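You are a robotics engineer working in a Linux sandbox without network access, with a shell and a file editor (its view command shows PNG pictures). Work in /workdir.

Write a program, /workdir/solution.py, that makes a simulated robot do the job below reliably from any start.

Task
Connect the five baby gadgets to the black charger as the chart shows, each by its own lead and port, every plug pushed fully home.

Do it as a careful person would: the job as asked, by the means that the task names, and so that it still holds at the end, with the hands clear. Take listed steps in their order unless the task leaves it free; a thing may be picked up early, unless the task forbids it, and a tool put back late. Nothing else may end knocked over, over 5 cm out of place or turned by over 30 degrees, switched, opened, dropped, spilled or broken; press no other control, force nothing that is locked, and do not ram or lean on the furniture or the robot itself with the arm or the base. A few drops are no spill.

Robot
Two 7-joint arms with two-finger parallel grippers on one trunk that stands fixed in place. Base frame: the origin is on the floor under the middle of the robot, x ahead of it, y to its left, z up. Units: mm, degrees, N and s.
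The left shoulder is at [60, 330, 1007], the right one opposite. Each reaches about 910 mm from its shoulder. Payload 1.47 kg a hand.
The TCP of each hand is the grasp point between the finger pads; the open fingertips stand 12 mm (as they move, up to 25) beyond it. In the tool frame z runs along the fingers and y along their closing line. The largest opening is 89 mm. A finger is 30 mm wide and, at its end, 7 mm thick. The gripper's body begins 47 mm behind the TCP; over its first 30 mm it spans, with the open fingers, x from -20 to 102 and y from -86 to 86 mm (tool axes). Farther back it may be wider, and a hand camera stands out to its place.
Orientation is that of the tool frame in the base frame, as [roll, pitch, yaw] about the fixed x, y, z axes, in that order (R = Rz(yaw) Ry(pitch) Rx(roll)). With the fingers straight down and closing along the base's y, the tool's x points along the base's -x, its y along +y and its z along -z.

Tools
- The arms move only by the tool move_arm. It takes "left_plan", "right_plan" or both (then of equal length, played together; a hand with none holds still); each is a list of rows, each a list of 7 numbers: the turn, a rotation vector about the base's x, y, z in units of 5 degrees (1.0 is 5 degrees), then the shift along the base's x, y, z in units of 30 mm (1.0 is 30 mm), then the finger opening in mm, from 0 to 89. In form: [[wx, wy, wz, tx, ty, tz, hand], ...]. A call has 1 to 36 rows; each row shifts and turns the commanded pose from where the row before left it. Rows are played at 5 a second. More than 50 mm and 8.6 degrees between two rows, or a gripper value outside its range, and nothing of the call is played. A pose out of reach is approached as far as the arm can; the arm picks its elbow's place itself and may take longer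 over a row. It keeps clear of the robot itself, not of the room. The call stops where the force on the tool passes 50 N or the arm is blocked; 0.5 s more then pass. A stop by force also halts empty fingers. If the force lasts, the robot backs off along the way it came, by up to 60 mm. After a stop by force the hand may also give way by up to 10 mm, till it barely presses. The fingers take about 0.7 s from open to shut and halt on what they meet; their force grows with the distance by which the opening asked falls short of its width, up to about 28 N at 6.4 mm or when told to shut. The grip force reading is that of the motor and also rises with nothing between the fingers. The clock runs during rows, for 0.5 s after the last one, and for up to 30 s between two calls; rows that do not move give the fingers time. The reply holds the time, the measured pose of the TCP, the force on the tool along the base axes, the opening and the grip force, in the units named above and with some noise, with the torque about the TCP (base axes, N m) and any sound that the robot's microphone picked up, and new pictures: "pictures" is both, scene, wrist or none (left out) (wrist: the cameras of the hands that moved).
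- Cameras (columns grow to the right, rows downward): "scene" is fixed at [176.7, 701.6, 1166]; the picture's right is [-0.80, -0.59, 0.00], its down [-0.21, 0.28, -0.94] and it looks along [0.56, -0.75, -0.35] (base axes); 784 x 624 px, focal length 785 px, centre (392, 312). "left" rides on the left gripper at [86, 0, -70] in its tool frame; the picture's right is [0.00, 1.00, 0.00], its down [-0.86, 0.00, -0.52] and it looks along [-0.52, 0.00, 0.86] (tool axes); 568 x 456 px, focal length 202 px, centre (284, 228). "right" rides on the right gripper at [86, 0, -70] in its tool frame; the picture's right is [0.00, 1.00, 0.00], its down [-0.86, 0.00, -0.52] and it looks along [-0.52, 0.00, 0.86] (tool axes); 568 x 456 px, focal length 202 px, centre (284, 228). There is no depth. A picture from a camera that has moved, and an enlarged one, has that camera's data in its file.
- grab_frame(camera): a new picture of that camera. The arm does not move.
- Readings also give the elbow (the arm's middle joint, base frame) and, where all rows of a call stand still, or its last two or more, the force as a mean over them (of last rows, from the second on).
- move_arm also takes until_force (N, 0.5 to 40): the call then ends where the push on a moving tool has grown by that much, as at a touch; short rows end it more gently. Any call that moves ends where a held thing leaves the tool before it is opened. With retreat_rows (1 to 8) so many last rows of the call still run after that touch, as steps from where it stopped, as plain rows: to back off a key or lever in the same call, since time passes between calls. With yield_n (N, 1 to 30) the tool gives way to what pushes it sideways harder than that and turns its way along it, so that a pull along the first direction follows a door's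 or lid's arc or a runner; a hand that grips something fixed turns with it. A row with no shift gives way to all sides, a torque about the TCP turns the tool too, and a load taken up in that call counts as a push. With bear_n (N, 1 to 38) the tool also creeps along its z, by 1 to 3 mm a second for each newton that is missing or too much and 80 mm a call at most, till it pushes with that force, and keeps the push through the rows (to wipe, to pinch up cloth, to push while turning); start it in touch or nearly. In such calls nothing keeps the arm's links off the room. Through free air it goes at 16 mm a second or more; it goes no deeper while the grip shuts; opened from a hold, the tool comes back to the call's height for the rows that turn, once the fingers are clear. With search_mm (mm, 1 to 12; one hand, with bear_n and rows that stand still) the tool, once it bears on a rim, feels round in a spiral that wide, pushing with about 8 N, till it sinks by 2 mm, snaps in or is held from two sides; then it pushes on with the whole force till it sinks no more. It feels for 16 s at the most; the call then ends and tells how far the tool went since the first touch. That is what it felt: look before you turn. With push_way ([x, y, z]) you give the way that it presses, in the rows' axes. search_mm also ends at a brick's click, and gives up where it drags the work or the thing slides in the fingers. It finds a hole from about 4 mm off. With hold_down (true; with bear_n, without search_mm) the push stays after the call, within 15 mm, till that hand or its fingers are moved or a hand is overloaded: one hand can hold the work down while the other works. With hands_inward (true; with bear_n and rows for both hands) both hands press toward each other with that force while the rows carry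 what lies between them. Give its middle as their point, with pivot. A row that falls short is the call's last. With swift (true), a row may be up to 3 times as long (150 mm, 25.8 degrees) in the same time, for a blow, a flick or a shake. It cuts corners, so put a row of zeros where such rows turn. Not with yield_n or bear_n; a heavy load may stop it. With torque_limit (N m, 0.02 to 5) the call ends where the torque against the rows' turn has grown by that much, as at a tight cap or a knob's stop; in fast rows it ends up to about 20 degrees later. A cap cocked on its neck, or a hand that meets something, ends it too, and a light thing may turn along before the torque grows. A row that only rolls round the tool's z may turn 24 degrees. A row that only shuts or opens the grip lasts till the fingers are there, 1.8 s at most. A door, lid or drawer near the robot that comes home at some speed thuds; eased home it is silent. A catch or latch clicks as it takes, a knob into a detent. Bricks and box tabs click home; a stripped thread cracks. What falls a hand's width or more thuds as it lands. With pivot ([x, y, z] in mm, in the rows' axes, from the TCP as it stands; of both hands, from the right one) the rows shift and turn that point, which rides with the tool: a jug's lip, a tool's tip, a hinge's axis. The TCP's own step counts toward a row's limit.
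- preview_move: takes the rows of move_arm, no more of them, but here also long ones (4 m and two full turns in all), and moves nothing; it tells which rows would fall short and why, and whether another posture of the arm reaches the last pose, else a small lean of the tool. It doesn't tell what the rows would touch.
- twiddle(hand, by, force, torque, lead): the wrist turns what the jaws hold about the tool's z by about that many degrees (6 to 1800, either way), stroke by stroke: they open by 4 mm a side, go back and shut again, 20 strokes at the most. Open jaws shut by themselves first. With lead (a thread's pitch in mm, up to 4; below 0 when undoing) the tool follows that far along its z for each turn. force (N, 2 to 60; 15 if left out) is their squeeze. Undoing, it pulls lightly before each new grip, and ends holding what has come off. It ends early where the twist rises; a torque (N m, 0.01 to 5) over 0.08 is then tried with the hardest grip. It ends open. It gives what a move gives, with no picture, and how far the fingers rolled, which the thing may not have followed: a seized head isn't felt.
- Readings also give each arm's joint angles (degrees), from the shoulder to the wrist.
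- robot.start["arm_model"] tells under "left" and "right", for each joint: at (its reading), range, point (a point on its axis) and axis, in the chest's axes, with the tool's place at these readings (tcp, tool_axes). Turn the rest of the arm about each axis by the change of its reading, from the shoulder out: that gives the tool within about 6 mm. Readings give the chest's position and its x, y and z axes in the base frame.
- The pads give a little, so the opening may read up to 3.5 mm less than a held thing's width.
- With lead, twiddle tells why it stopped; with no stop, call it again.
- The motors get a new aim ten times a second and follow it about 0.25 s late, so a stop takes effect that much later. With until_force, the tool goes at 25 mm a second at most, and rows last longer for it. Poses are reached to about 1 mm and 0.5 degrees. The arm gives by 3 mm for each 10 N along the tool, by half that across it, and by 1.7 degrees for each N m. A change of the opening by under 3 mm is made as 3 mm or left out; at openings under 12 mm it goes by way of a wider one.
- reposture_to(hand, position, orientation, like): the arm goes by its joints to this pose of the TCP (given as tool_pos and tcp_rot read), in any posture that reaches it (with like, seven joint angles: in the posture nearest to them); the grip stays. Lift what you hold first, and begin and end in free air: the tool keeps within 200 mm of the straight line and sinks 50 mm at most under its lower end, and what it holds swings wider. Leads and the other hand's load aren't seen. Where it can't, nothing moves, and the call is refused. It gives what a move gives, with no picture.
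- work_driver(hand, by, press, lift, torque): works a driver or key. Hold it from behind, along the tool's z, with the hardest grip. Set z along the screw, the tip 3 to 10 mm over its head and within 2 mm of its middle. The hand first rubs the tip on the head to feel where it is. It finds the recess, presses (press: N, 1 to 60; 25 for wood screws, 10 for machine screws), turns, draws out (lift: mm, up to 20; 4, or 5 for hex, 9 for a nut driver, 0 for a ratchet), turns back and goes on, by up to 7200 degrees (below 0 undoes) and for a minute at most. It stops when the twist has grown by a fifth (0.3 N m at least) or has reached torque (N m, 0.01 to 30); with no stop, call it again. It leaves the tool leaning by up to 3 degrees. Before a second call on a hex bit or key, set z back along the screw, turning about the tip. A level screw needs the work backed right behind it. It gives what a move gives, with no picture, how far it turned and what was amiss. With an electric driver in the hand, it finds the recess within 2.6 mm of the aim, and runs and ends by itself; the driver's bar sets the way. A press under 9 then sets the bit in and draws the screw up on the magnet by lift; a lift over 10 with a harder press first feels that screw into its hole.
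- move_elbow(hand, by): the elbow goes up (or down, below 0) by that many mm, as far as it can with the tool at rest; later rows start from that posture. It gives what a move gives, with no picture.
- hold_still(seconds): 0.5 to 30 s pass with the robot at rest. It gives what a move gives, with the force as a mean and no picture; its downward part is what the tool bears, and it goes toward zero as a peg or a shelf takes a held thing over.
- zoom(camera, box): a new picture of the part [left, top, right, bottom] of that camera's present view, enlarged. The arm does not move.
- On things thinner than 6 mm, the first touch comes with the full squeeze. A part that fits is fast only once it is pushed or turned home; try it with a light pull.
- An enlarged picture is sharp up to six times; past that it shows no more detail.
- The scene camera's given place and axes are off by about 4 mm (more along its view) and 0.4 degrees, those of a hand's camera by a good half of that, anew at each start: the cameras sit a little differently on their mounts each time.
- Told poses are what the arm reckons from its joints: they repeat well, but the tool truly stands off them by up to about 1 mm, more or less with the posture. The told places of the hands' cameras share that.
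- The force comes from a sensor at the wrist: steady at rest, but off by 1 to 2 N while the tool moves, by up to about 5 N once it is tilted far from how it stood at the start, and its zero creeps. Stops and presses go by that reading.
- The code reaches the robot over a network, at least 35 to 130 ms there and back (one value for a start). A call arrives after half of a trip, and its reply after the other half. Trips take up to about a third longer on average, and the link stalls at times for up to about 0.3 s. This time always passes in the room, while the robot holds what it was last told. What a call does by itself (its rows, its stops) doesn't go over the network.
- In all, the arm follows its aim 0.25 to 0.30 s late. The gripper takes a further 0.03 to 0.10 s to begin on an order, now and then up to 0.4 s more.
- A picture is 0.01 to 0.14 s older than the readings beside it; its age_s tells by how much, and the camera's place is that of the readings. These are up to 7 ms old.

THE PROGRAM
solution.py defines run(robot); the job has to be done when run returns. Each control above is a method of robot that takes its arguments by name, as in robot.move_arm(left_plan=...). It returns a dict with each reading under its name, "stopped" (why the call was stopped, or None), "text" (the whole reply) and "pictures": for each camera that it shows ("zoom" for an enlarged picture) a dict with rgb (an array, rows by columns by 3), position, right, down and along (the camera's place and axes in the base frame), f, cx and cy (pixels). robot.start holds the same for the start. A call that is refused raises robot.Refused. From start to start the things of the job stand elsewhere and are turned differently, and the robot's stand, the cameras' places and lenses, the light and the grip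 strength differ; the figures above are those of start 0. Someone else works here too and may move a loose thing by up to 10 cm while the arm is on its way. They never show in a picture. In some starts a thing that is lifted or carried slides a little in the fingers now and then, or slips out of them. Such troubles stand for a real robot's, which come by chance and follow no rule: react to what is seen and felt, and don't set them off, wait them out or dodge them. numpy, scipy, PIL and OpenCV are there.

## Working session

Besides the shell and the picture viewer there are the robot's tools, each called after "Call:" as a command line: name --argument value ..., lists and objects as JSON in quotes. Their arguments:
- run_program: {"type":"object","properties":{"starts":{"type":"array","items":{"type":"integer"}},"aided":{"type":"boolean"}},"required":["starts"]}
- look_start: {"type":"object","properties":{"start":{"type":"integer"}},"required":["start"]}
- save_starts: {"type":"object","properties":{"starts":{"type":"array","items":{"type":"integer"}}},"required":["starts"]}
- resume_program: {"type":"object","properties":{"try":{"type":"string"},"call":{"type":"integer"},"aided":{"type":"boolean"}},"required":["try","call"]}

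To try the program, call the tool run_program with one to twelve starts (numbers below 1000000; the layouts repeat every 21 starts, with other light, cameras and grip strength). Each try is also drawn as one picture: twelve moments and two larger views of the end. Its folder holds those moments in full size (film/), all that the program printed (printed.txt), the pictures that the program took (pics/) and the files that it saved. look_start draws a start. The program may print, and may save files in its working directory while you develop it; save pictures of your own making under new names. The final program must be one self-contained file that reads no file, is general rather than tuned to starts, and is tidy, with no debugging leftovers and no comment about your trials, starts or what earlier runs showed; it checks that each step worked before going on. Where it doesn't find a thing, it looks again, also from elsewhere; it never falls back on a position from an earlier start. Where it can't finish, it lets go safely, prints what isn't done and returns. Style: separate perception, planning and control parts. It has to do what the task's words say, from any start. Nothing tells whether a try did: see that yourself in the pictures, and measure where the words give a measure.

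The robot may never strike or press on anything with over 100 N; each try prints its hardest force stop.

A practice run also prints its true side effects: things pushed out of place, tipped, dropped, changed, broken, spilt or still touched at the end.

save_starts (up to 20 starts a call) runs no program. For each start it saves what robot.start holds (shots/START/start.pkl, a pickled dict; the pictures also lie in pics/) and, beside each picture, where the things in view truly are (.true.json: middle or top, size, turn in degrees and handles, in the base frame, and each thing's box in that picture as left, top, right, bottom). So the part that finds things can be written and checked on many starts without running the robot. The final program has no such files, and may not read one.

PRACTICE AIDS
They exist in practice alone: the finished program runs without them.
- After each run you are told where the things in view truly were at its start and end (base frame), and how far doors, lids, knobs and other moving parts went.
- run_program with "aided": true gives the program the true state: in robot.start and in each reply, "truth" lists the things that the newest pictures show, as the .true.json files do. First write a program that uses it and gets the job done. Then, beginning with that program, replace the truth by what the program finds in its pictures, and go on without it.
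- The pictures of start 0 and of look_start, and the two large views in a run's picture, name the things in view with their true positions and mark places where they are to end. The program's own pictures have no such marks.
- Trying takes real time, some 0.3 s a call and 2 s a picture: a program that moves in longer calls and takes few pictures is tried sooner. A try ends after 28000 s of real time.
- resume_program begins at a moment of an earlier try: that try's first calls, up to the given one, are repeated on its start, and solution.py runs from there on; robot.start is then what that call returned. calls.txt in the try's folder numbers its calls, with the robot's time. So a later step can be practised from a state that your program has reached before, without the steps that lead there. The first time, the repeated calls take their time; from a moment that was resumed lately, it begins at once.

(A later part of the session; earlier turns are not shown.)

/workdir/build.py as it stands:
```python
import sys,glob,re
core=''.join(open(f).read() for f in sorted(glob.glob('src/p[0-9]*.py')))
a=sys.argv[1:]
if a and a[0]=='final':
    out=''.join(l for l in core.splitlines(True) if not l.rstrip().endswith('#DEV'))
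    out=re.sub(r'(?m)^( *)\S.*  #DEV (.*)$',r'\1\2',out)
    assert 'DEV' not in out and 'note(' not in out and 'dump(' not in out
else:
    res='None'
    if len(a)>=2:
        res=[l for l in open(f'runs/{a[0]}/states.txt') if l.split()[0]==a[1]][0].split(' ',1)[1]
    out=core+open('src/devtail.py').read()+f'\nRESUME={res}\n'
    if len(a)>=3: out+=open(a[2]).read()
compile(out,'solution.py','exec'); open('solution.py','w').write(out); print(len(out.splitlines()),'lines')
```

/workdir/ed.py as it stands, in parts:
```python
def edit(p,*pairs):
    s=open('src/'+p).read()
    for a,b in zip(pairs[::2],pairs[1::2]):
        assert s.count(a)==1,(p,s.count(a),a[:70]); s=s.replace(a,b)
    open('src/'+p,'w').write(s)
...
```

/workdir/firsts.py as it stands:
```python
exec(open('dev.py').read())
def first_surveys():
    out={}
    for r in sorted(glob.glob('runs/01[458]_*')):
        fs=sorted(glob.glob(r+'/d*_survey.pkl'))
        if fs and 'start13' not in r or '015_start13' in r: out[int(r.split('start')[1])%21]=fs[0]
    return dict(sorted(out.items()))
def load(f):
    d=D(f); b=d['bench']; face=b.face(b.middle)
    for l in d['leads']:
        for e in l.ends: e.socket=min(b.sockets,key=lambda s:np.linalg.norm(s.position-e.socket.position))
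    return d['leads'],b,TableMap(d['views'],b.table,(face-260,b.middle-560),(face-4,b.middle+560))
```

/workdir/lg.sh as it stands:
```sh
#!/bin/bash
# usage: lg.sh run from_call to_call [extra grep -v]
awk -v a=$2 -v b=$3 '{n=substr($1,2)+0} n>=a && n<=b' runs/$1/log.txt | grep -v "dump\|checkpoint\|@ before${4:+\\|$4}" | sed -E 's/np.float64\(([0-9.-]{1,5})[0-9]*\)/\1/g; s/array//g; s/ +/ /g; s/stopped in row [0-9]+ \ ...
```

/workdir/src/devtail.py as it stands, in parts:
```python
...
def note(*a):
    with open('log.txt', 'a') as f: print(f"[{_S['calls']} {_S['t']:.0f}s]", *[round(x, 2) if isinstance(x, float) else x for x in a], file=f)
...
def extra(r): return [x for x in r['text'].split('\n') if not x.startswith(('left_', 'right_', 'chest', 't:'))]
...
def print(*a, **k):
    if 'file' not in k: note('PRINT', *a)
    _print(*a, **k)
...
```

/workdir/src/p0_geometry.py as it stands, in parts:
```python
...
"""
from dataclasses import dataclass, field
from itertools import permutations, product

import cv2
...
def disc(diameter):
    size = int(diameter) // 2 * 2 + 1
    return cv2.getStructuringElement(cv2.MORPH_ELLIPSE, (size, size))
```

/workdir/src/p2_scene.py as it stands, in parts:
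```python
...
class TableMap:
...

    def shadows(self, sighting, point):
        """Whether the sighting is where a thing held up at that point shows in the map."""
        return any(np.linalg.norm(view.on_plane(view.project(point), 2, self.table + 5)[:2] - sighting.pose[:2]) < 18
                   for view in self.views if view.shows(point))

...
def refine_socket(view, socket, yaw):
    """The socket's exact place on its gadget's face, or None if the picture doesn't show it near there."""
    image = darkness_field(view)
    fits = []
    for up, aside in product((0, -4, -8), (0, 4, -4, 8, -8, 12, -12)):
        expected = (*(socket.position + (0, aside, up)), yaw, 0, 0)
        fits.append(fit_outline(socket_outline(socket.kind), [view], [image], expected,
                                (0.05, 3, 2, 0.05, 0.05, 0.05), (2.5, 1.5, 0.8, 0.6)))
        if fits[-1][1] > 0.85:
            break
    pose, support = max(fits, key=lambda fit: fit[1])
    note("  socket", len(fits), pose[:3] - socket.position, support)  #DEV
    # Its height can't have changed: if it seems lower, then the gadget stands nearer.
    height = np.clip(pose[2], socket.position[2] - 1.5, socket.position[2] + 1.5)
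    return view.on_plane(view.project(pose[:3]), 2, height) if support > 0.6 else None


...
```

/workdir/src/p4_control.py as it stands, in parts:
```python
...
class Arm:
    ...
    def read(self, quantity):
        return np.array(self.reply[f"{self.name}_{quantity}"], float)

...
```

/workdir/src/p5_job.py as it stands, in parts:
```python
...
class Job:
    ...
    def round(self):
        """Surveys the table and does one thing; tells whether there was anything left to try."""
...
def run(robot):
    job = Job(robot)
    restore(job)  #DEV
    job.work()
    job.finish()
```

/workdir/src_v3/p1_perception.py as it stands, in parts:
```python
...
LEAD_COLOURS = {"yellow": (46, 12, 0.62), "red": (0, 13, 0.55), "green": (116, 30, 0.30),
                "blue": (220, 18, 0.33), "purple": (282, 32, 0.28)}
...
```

```bash
cd /workdir; cat x4.py | head -30; cat > t.py <<'E'
exec(open('dev.py').read())
import re
rows=[]
for r in sorted(glob.glob('runs/01[4-8]_*')):
    if not os.path.exists(r+'/states.txt'): continue
    st=eval(open(r+'/states.txt').readline().split(' ',1)[1],{'np':np})
    cur=None
    for l in open(r+'/log.txt'):
        w=l.split()
        if len(w)>6 and w[2]=='pick' and w[3]!='Drag':
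            L=[x for x in st['leads'] if x[0]==w[4]][0]; e=[x for x in L[2] if x[0]==w[3]][0]
            p=np.array(st['sockets'][e[1]][0]); side=1 if w[6]=='left' else -1
            tilt=4 if w[3]=='large' else 12
            d=np.hypot(p[0]-20-245*np.sin(np.radians(tilt))-60,p[1]-330*side); cur=(round(d),r[5:],w[3][0]+w[4][0],w[6][0],round(p[0]),round(p[1]))
        if len(w)>3 and w[2]=='adv' and w[3].startswith('32') and cur:
            rows.append((*cur,len(w)-4,'*' in l))
rows.sort(reverse=True)
for x in rows[:32]: print(x)
print([x for x in rows[32:] if x[-2]>14])
E
sed -i '1a import os' t.py; python t.py
```

```text
def _run(robot):
    r0=robot.hold_still(seconds=0.5); robot.start.update({k:v for k,v in r0.items() if k!='pictures'})
    arm=min((Arm(robot,n) for n in ('left','right')),key=lambda a:a.width); arm.opening=0
    arm.correction=np.array(RESUME['corr'][arm.side])
    w=arm.width
    def pic(): dump('x',view=arm.look(transform(frame(*arm.pose),(5,0,-FINGER_REACH)),5))
    def st(s): note(s,arm.measured(arm.pose[3]),arm.read('ft_force'),(100*arm.read('ft_torque')),arm.width,arm.heard_snap)
    ins=Insertion(arm); ins.trace=[]
    st('start'); pic()
    for k in range(2):
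        arm.grip(w+6); st('open'); pic(); arm.grip(0); st('closed'); pic()
        if ins.push_home(32,12): st('HOME'); pic(); return
        st('pushed')
    ins.advance(18,10); st('loaded')
    base=arm.pose.copy(); tip=transform(frame(*base),(22,0,-22))
    for kw in (dict(tilt=4),dict(tilt=8),dict(tilt=0),dict(tilt=-4),dict(yaw=4),dict(yaw=-4),dict(tilt=0)):
        p=shifted(base,**kw); p[:3]+=tip-transform(frame(*p),(22,0,-22))
        arm.press(p); st(str(kw))
        if arm.heard_snap: st('HOME'); return
    if ins.push_home(32,12): st('HOME'); pic(); return
    pic()
(737, '015_start3', 'ly', 'r', 690, 108, 8, True)
(737, '014_start12', 'ly', 'r', 691, 108, 13, True)
(736, '015_start20', 'ly', 'r', 689, 107, 8, True)
(735, '018_start60', 'ly', 'r', 688, 107, 5, True)
(734, '018_start52', 'ly', 'r', 688, 106, 6, True)
(733, '018_start58', 'ly', 'r', 688, 104, 30, False)
(732, '018_start46', 'ly', 'r', 690, 100, 30, False)
(732, '018_start46', 'ly', 'r', 690, 100, 9, True)
(732, '018_start44', 'ly', 'r', 688, 102, 6, True)
(732, '014_start4', 'ly', 'r', 689, 100, 3, True)
(730, '018_start49', 'lr', 'l', 742, -11, 6, True)
(725, '015_start1', 'lp', 'l', 742, -2, 3, True)
(722, '014_start0', 'lp', 'l', 741, 3, 5, True)
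(720, '015_start9', 'lp', 'l', 738, 2, 5, True)
(718, '018_start55', 'lb', 'r', 690, 74, 5, True)
(718, '015_start13', 'lb', 'r', 691, 74, 5, True)
(717, '015_start6', 'lb', 'r', 692, 71, 6, True)
(715, '015_start3', 'lb', 'r', 689, 71, 5, True)
(715, '014_start12', 'lb', 'r', 690, 69, 5, True)
(714, '018_start60', 'lb', 'r', 690, 68, 6, True)
(714, '015_start20', 'lb', 'r', 689, 69, 5, True)
(713, '018_start62', 'lb', 'r', 688, 70, 4, True)
(713, '018_start58', 'lb', 'r', 690, 66, 14, False)
(713, '018_start58', 'lb', 'r', 690, 66, 6, True)
(713, '014_start19', 'lb', 'r', 688, 69, 5, True)
(712, '018_start52', 'lb', 'r', 688, 68, 3, True)
(711, '018_start49', 'lg', 'l', 741, 27, 5, True)
(711, '015_start16', 'lb', 'r', 688, 65, 6, True)
(710, '018_start50', 'lb', 'r', 687, 64, 5, True)
(710, '018_start46', 'lb', 'r', 689, 62, 4, True)
(710, '018_start44', 'lb', 'r', 687, 64, 7, True)
(710, '014_start4', 'lb', 'r', 689, 62, 5, True)
[]
```

```bash
cd /workdir; cat > x5.py <<'E'

def _run(robot):
    def st(s,r): note(s,r['t'],np.array(r['right_tool_pos']),np.array(r['right_tcp_rot']),np.array(r['right_ft_force']),np.array(r['right_joint angles']),r['right_elbow'],r['stopped'],extra(r))
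    r=robot.hold_still(seconds=0.5); st('start',r)
    note(robot.preview_move(right_plan=[[0,0,0,10/30,0,0,0]])['text'])
    for k in range(3):
        r=robot.move_arm(right_plan=[[0,0,0,2.2/30,0,0,0]]); st('step',r)
    for k in range(2):
        r=robot.move_arm(right_plan=[[0,0,0,4.4/30,0,0,0]]); st('step2',r)
    r=robot.move_arm(right_plan=[[0,0,0,2/30,0,0,0]]*3); st('step3',r)
E
head -c 60 runs/018_start58/states.txt; awk '{print $1}' runs/018_start58/states.txt | head -5; python build.py 018_start58 $(awk 'NR==3{print $1}' runs/018_start58/states.txt) x5.py
```

```text
65 {'corr': {1: [[0.9999999320154832, 0.0003685872892430171565
89
111
185
250
2049 lines
```

Call:
resume_program --try "018_start58" --call 150

```text
start 58: the program ran to its end; ended at 235 s after 8 calls; force stops 1, the hardest at 50 N; side effects: chg yellow lead a is still touched; picture: runs/019_start58/film.png
truly, at the start (base frame, mm): yellow lead middle [630.0, 201.0, 743.0]; large yellow plug middle [625.0, 53.0, 746.0], turned 178.0 degrees; small yellow plug middle [635.0, 347.0, 746.0], turned -2.0 degrees; blue lead middle [577.0, 80.0, 743.0]; large blue plug middle [576.0, -132.0, 746.0], turned 176.0 degrees; small blue plug middle [564.0, 292.0, 746.0], turned 3.0 degrees; green lead middle [596.0, 9.0, 744.0]; large green plug middle [539.0, 211.0, 746.0], turned 27.0 degrees; small green plug middle [598.0, -199.0, 746.0], turned 172.0 degrees; red lead middle [633.0, -242.0, 743.0]; large red plug middle [628.0, -95.0, 746.0], turned 2.0 degrees; small red plug middle [637.0, -390.0, 746.0], turned -178.0 degrees; purple lead middle [522.0, -187.0, 743.0]; large purple plug middle [519.0, 36.0, 746.0], turned 1.0 degrees; small purple plug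 middle [525.0, -408.0, 746.0], turned -179.0 degrees; stroller fan middle [689.0, -234.0, 820.0], turned -89.0 degrees
truly, at the end (base frame, mm): yellow lead middle [588.0, 186.0, 755.0]; large yellow plug middle [670.0, 103.0, 778.0], turned -89.0 degrees; small yellow plug middle [605.0, 318.0, 746.0], turned -27.0 degrees; blue lead middle [538.0, 223.0, 743.0]; large blue plug middle [572.0, 14.0, 746.0], turned -175.0 degrees; small blue plug middle [503.0, 432.0, 746.0], turned 5.0 degrees; green lead middle [582.0, -4.0, 744.0]; large green plug middle [535.0, 202.0, 746.0], turned 15.0 degrees; small green plug middle [593.0, -214.0, 746.0], turned 174.0 degrees; red lead middle [562.0, -442.0, 743.0]; large red plug middle [584.0, -297.0, 746.0], turned -17.0 degrees; small red plug middle [570.0, -589.0, 746.0], turned -170.0 degrees; purple lead middle [522.0, -187.0, 743.0]; large purple plug middle [519.0, 36.0, 746.0], turned 1.0 degrees; small purple plug middle [525.0, -408.0, 746.0], turned -179.0 degrees; five-port charger middle [727.0, 28.0, 777.0], turned -90.0 degrees
```

```bash
cd /workdir; cat runs/019_start58/log.txt | cut -c1-520; cat runs/018_start58/calls.txt | grep -n -i "stop\|force" | head
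```

```text
[1 229s] start 228.7 [664.2 102.5 799.6] [ 175.9    2.7 -179.5] [-12.2   2.6   1.3] [  31.4   77.9   19.2   22.2  -17.4   76.4 -142.3] [304.0, -160.9, 1019.8] None ['stops so far: 1, the hardest at 50 N']
[2 229s] right hand would fall short: row 1 (row 1: the arm is stretched; short by 12.0 mm and 0.0 degrees; no clear posture reaches the last pose from here; it does with the tool turned by [11.0, -11.0, 0.0] degrees about the base axes)
[3 230s] step 229.7 [664.2 102.5 799.6] [ 175.9    2.7 -179.5] [-12.2   2.6   1.2] [  31.4   77.9   19.2   22.2  -17.4   76.4 -142.3] [304.0, -160.9, 1019.8] None ['right hand out of reach, approached as far as the arm can: row 1 (row 1: the arm is stretched; short by 4.0 mm and 0.0 degrees)', "right joints allow a turn about the tool's z of: [320.0, -30.0]", 'stops so far: 1, the hardest at 50 N']
[4 231s] step 230.7 [664.5 101.9 799.6] [ 175.8    2.7 -179.5] [-11.8   4.    0.8] [  32.4   75.2   10.8   26.6   -8.8   74.  -143.8] [305.1, -162.9, 1032.1] None ["right joints allow a turn about the tool's z of: [0.0, 0.0]", 'stops so far: 1, the hardest at 50 N']
[5 232s] step 231.6 [664.5 101.8 799.6] [ 175.8    2.7 -179.5] [-12.4   3.7   1.5] [  32.4   75.3   10.8   26.4   -8.8   74.1 -143.8] [305.1, -162.9, 1032.1] None ['right hand out of reach, approached as far as the arm can: row 1 (row 1: the arm is stretched; short by 4.0 mm and 0.0 degrees)', "right joints allow a turn about the tool's z of: [330.0, -30.0]", 'stops so far: 1, the hardest at 50 N']
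[6 233s] step2 232.7 [665.3 101.6 799.8] [ 175.5    2.6 -179.3] [-16.9   3.    2.3] [  32.5   76.3   10.8   24.5   -8.5   74.8 -144.3] [304.8, -162.1, 1026.1] None ["right joints allow a turn about the tool's z of: [0.0, 0.0]", 'stops so far: 1, the hardest at 50 N']
[7 234s] step2 233.6 [665.3 101.6 799.7] [ 175.5    2.6 -179.3] [-17.3   2.8   2.4] [  32.5   76.3   10.8   24.5   -8.5   74.8 -144.3] [304.8, -162.1, 1026.1] None ['right hand out of reach, approached as far as the arm can: row 1 (row 1: the arm is stretched; short by 6.0 mm and 0.0 degrees)', "right joints allow a turn about the tool's z of: [320.0, -30.0]", 'stops so far: 1, the hardest at 50 N']
[8 235s] step3 234.9 [665.4 101.6 799.8] [ 175.4    2.6 -179.4] [-21.6   3.3   4. ] [  32.5   76.8   10.7   23.7   -8.3   75.1 -144.3] [305.1, -162.1, 1024.0] None ["right joints allow a turn about the tool's z of: [0.0, 0.0]", 'stops so far: 1, the hardest at 50 N']
```

```bash
cd /workdir; ./lg.sh 018_start52 298 416 "fits\|survey\|order" | cut -c1-260; for s in 58 59 60; do echo == $s; grep -i "passed\|exceed\|stopped in\|50 N" runs/018_start$s/log.txt | grep -v "changed by as much" | cut -c1-260 | head -5; done; cat forces.py | head -20
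```

```text
[300 399s] pick large red plug left 0.0 
[307 410s] touch True 0.23 0.51 [0.4 -0.1 0.5] ([631.5, -72.8, 771.3, 85. , 4. , -16. ]), opening=31.65, cost=8.0, over_cord=np.False_)
[309 412s] press stopped the force on the tool passed its limit at 50 N (the readings are from after the stop); the commanded pose is now the measured one
[309 412s] PRINT red lead: the left hand was stopped
[319 422s] better red lead [618.7 -256.4] [-30 -40] 0.48 1.79 0.97
[320 422s] pick Drag red right [618.7 -256.4] [-30 -40] [621.3 -261.9 765. -266.4 0. 0. ]
[325 436s] touch True -0.19 -0.29 [-0.1 -0.2 -0.2] ([621.2, -261.7, 765. , -268.7, 0. , 0. ]), opening=16.0, cost=0.0, over_cord=np.False_)
[327 438s] cord 3.7
[342 456s] pick large red plug left 0.0 
[349 467s] touch True 0.48 0.51 [0.5 -0.1 0.2] ([628.3, -114.8, 770.1, 72.4, 4. , -12. ]), opening=31.24, cost=6.0, over_cord=np.False_)
[352 470s] held 19.2 was [5.9 0. -24.9 -0. -5.1 12. ] is [5.8 -0. -24.9 -0. -4.9 12.5] 0.94
[353 472s] press stopped the held thing left the tool; the commanded pose is now the measured one
[353 472s] PRINT red lead: the left hand was stopped
[358 479s] short left [609.1 -122.3 910.3 72.5 5. 0. ] [0.1 0.4 -16.1 0.1 -0.1 -2.2] None [0.3 0. -0.3] [37. 70. 24.7 20.7 -28.4 91.4 -61.9]
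[363 482s] better red lead [587.7 -304.4] [30 -180] 0.81 1.38 0.99
[364 482s] pick Drag red right [587.7 -304.4] [30 -180] [590.3 -309.7 765. -266. 0. 0. ]
[369 494s] touch True 0.11 -0.24 [0. -0.1 -0.2] ([590. , -309.9, 765. , -267.4, 0. , 0. ]), opening=16.0, cost=0.0, over_cord=np.False_)
[371 497s] cord 3.7
[384 515s] hidden small red plug [597.7 -575.4]
[386 520s] preview right right hand would fall short: row 9, 10, 11 (row 9: joint 7 at its end (1 is at the shoulder); short by 5.0 mm and 1.0 degrees; another posture of the arm reaches the last pose)
[387 520s] preview right right hand would fall short: row 10, 11, 12, 13, 14, 15, 16 (row 10: joint 7 at its end (1 is at the shoulder); short by 1.0 mm and 12.0 degrees; another posture of the arm reaches the last pose)
[389 522s] preview left left hand would fall short: row 4, 5, 6, 7, 8, 9, 10 (row 4: the arm is stretched; short by 107.0 mm and 17.0 degrees; another posture of the arm reaches the last pose)
[390 522s] pick large red plug right -360.0 MOVE
[397 533s] touch True -0.67 -0.19 [0.2 -0.5 -0.2] ([618. , -298.8, 766. , -266.2, 4. , 0. ]), opening=30.0, cost=0.0, over_cord=np.False_)
[400 536s] held 18.1 was [6.6 -0. -21.6 0. -4.1 0. ] is [6.8 -0. -21.6 -0. -4.5 0. ] 0.98
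[401 538s] lay down [612.7 -47.4 746.3 -360. 0. 0. ]
[416 566s] pick large red plug left 0.0 
== 58
== 59
== 60
[819 1086s]   short right [ 568.3 -245.2  794.6 -284.1    0.     0. ] [12.7  9.8 45.1  0.4  1.2 -8.4] stopped in row 4 (right hand): the force on the tool passed its limit at 66 N (the reading [ 0.1  0.1 -0.6] [ 31.4  17.  -21.  121.7   6.2  34.3 110.5]
[879 1165s]   short right [ 571.7 -291.4  797.2    8.2   12.     0. ] [ 6.3  1.5 50.1  1.7 -1.7 -2.6] stopped in row 3 (right hand): the force on the tool passed its limit at 50 N (the reading [-2.4  1.3  2.3] [ -54.6   26.1   61.7  123.6  -40.1   39.1 -157. ]
[891 1174s]   short right [ 571.4 -291.8  797.2    9.1   12.     0. ] [10.2  4.8 46.4  1.6 -0.5 -3.5] stopped in row 3 (right hand): the force on the tool passed its limit at 59 N (the reading [-0.5  0.2 -0.3] [ -56.7   29.7   64.8  123.3  -47.6   40.  -152.5]
[918 1204s]   short right [ 564.5 -357.3  905.4 -285.4    0.1   -0.7] [-2.8 -0.9 -6.6 -0.4 -0.2  0.6] stopped in row 2 (right hand): the held thing left the tool; the commanded pose is now the [-0.3 -0.3 -0.7] [ 23.1  11.6 -27.7 115.9   6.5  53.9  97.8]
[931 1226s]   short right [ 571.8 -294.6  797.2    8.9   12.     0. ] [ 6.8  5.5 48.5 -0.2  0.2 -2.9] stopped in row 3 (right hand): the force on the tool passed its limit at 57 N (the reading [-0.5  0.9  0.3] [ -66.9   48.1   80.4  122.2  -67.2   54.6 -140. ]
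import re,sys,glob
for run in sorted(glob.glob(f'runs/{sys.argv[1]}*')):
    out=[];sup=[]
    for l in open(run+'/log.txt'):
        if '] pick' in l: w=l.split(); p=w[3][0].upper()+w[4][0]; sup=[]; feel=0
        if '   held' in l: sup.append(float(l.split()[-1]))
        if '   feel' in l: feel+=1
        if 'adv 32' in l:
            f=[int(x.split('/')[1]) for x in l.split() if '/' in x]
            out.append(f"{p}{max(f,default=0)}"+('' if '*' in l or not f else 'X')+(f'f{feel}' if feel else '')+(f'({min(sup)})' if min(sup)<0.9 else ''))
    print(run[9:],*out)
```

```bash
cd /workdir; for s in 58 59; do ./lg.sh 018_start$s 0 118 "fits\|survey\|order\|sockets\|held\|adv\|better" | cut -c1-200; done; cat runs/018_start58/printed.txt | head; tail -3 runs/018_start58/calls.txt; grep -v "s move_arm$\|s zoom$\|s grab_frame$\|s preview_move$" runs/018_start58/calls.txt | head
```

```text
[1 2s] reposture left [2.2 23.6 12.5 79.9 0. 96.3 -165.6] 2.0
[2 4s] reposture right [2.7 23.5 11.8 80. 0.1 96.3 -165.9] 4.4
[4 6s] correction left [-1.2 -0.7 6.4 -0. -0. 0. ]
[5 6s] correction right [3.5 -0.1 -4.8 0.1 -0. -0.1]
[7 6s] table 738.11
[19 22s] seat [671.2 25.1 775.2] [665.2 21. 787.1 0.1 23.9 0.5] [-3.1 1.5 1. ]
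[22 29s] seat [672.6 204.4 776.4] [665.1 205.7 787.6 0.1 24.6 0.2] [-3.6 0.3 0.9]
[25 35s] seat [679.6 312.1 776.4] [665. 309.6 787.3 -0.1 24.9 -0.2] [-1.4 -1. -0.4]
[30 45s] seat [673.5 -133.9 777.2] [665.7 -135.5 788. -0.2 24.7 -0.3] [-3.5 -2.8 0.6]
[33 53s] seat [650.6 -236.4 777.8] [665.9 -236.2 790.3 -0.1 24.9 0.3] [-3.2 -0.6 2.1]
[36 60s] seat [661.8 -359.6 778.4] [657.1 -358.4 788.1 0. 25.2 0.1] [0.2 0.2 0.2]
[50 78s] seat [681.4 -361.7 777.5] [665.7 -359.2 787.4 0. 24.4 0. ] [-2.6 2.1 -0.2]
[51 79s] short right [614.4 -361.7 833. 0. 25. 0. ] [0.3 -2.8 0. -0.1 0.3 -0.2] None [0.4 0.2 0.5] [-54.9 26.5 47.8 126.6 -55.7 16.2 -142.9]
[65 93s] likeness [1 0 3 2 4] [84. 94. 93. 94. 96.]
[67 100s] reposture left [5.7 4.6 6.4 103.7 0.8 76.7 -168. ] 99.7
[73 102s] pick Drag red right [626.1 -285.4] [-75 -200] [627.8 -290.8 764.5 -262.4 0. -4. ]
[79 119s] touch True 1.79 0.5 [0. 0.2 0.5] ([627.8, -289.9, 764.4, -262.1, -0. , -4. ]), opening=9.418, cost=3.400, over_cord=np.False_)
[81 121s] cord 3.2
[94 142s] hidden small red plug [575.1 -583.4]
[95 142s] pick Drag blue left [565.1 238.6] [-60 140] [566.7 244.1 763.7 274.9 0. 0. ]
[101 159s] touch True 1.65 0.5 [-0.2 -0.3 0.3] ([567.2, 244. , 763.7, 275.6, 0. , 0. ]), opening=16.0, cost=0.0, over_cord=np.False_)
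[103 161s] cord 3.2
[116 179s] hidden small red plug [575.1 -581.4]
[118 184s] pick large yellow plug right 0.0 
[1 2s] reposture left [-19.1 29.9 45.4 70.5 -12.5 105.8 -155.7] 2.4
[2 5s] reposture right [-18.8 30.2 45.5 70. -13. 106.2 -155.5] 4.7
[4 6s] correction left [-0.2 -1.2 2.1 -0. -0. 0. ]
[5 6s] correction right [1.5 1.3 -3.1 -0.1 -0. 0.1]
[7 6s] table 738.83
[19 19s] seat [678. 85. 775.5] [665.5 83.2 788.4 0. 24.5 -0.2] [-1. -0.4 0.1]
[20 21s] short left [611. 85. 834.1 0. 25. 0. ] [0.3 2.5 0.1 0.1 0.4 0. ] None [0.1 0.6 -0.3] [-10.5 30.1 38. 113.5 -60.9 30.5 -109.1]
[22 25s] seat [677.2 255.3 777.4] [659.6 254.7 789.8 -0.2 25.2 0.1] [0. 0.1 -0.1]
[25 31s] seat [664. 373.3 777.3] [665.4 373.4 789.9 0.1 24.4 0. ] [-3.8 0.6 1.8]
[30 39s] seat [691.2 -84.7 775.8] [665.4 -86.2 787.5 -0.2 24.7 -0.4] [-2.8 -1. 0.4]
[33 45s] seat [679.9 -193.1 777.2] [664.8 -190.4 789.8 0.2 24.6 -0. ] [-2.5 1.3 -0.4]
[36 51s] seat [666. -307.4 777. ] [664.7 -306.6 790.4 -0. 24.8 0.4] [-2.7 0.6 0.1]
[50 67s] seat [684.6 258.2 777.4] [665.3 258. 788.7 -0.1 24.7 0.1] [-4.2 0.2 1.1]
[65 81s] likeness [1 0 3 2 4] [93. 93. 94. 95. 96.]
[67 88s] reposture left [0.7 3.3 5. 105. 0.2 76.8 -174.2] 87.6
[73 90s] pick large yellow plug left 360.0 
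[81 108s] touch True 0.2 0.5 [-0.2 0.1 0.3] ([626.8, 118.4, 767.1, 275.9, 4. , 4. ]), opening=26.41, cost=2.8, over_cord=np.False_)
[90 120s] socket 1 [-0. -0.5 -0.7] 0.97
[92 123s] aim 59.63 [-0.3 0.1 -0.6 -0. 0.3 -0. ]
[104 133s] push True 69.2/16/1,1* 69.3/21/1,3* e69.3/0/-0,-2 18.5
[113 138s] pick small yellow plug left 0.0 
yellow lead: the right hand did not get where it should
yellow lead: there is no bare cord to take
All ten plugs are home.
687 939.6 s zoom
688 939.8 s zoom
689 939.9 s zoom
1 2.0 s reposture_to
2 4.4 s reposture_to
67 99.7 s reposture_to
```

```bash
cd /workdir; rm -rf src_v31; cp -r src src_v31; cat > e.py <<'E'
from ed import *
edit('p0_geometry.py','from dataclasses import dataclass, field\n','from dataclasses import dataclass, field\nfrom functools import cache, reduce\n')
edit('p2_scene.py','''    def shadows(self, sighting, point):''','''    def lying_on(self, colour):
        """The colours of the leads that lie across this one, and so hide pieces of it."""
        count, labels = cv2.connectedComponents(self.masks[colour].astype(np.uint8))
        pieces = [np.argwhere(labels == label) for label in range(1, count)]
        others = {c: cv2.dilate(mask.astype(np.uint8), disc(5)) for c, mask in self.masks.items() if c != colour}
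        found = set()
        while len(pieces) > 1:
            joined = pieces.pop()
            links = [cKDTree(joined).query(piece) for piece in pieces]
            nearest = np.argmin([gaps.min() for gaps, _ in links])
            gaps, ends = links[nearest]
            gap = np.linspace(pieces[nearest][gaps.argmin()], joined[ends[gaps.argmin()]], 12).round().astype(int)
            found |= {other for other, mask in others.items() if mask[tuple(gap.T)].mean() > 0.4}
            pieces[nearest] = np.concatenate([pieces[nearest], joined])
        return found

    def shadows(self, sighting, point):''',
'if support > 0.6 else None','if support > 0.78 else None')
E
python e.py; cat > t.py <<'E'
import subprocess; subprocess.run(['python','build.py'])
exec(open('firsts.py').read())
F=first_surveys()
for k in F:
    leads,b,m=load(F[k])
    print(k,{c:m.lying_on(c) for c in LEAD_COLOURS if m.lying_on(c)})
for f in sorted(glob.glob('runs/018_start5[059]/d*_survey.pkl')):
    leads,b,m=load(f)
    print(f[9:21],''.join(l.colour[0]*sum(e.home for e in l.ends) for l in leads),[o[0]+'>'+c[0] for c in LEAD_COLOURS for o in m.lying_on(c)],end='; ')
E
python t.py
```

```text
2055 lines
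0 {'purple': {'green'}}
1 {'blue': {'red', 'green'}}
2 {}
3 {'yellow': {'blue'}}
4 {}
5 {'yellow': {'blue', 'green'}, 'green': {'blue'}}
6 {}
7 {}
8 {'green': {'blue'}}
9 {}
10 {'yellow': {'blue'}}
11 {}
12 {}
13 {'yellow': {'green'}, 'blue': {'yellow', 'green'}}
14 {}
15 {}
16 {'blue': {'green'}}
17 {}
18 {'red': {'green'}, 'green': {'blue'}}
19 {'yellow': {'blue'}}
20 {}
start50/d006  ['b>g']; start50/d008  ['b>g', 'g>p']; start50/d010  ['b>g', 'g>p']; start50/d014 y ['b>g', 'y>b', 'g>p']; start50/d018 yy ['b>g', 'y>b', 'g>p']; start50/d022 yyb ['b>g', 'y>b', 'g>p']; start50/d026 yybb ['g>p']; start50/d030 yybbr ['g>p']; start50/d034 yybbrr ['g>p']; start50/d038 yybbrrp ['r>g', 'g>p']; start50/d042 yybbrrpp ['p>r', 'r>g', 'p>g', 'g>p']; start50/d046 yybbgrrpp ['p>r', 'p>g', 'g>p']; start50/d050 yybbggrrpp ['p>r', 'p>g']; start55/d006  ['g>y', 'y>b', 'g>b']; start55/d008  ['g>y', 'g>p']; start55/d010  ['g>y', 'g>b', 'g>p']; start55/d012  ['g>y', 'g>p']; start55/d014  ['g>y']; start55/d016  []; start55/d020 b []; start55/d024 bb []; start55/d028 ybb ['y>b']; start55/d030 ybb ['y>b']; start55/d034 yybb []; start55/d038 yybbr []; start55/d042 yybbrr []; start55/d046 yybbgrr []; start55/d050 yybbggrr []; start55/d054 yybbggrrp []; start55/d058 yybbggrrpp ['p>r', 'p>g']; start59/d007  []; start59/d011 y []; start59/d015 yy ['y>b']; start59/d019 yyb ['b>g']; start59/d023 yybb ['b>g']; start59/d025 yybb ['g>p']; start59/d027 yybb ['g>p']; start59/d031 yybbr ['r>g', 'g>p']; start59/d034 yybbr ['r>g', 'r>p', 'g>p']; start59/d038 yybbrr ['r>g', 'g>p']; start59/d042 yybbgrr ['g>p']; start59/d046 yybbggrr ['r>g']; start59/d050 yybbggrrp ['p>r', 'r>g', 'p>g']; start59/d054 yybbggrrpp ['p>r', 'r>g', 'p>g']; 
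```

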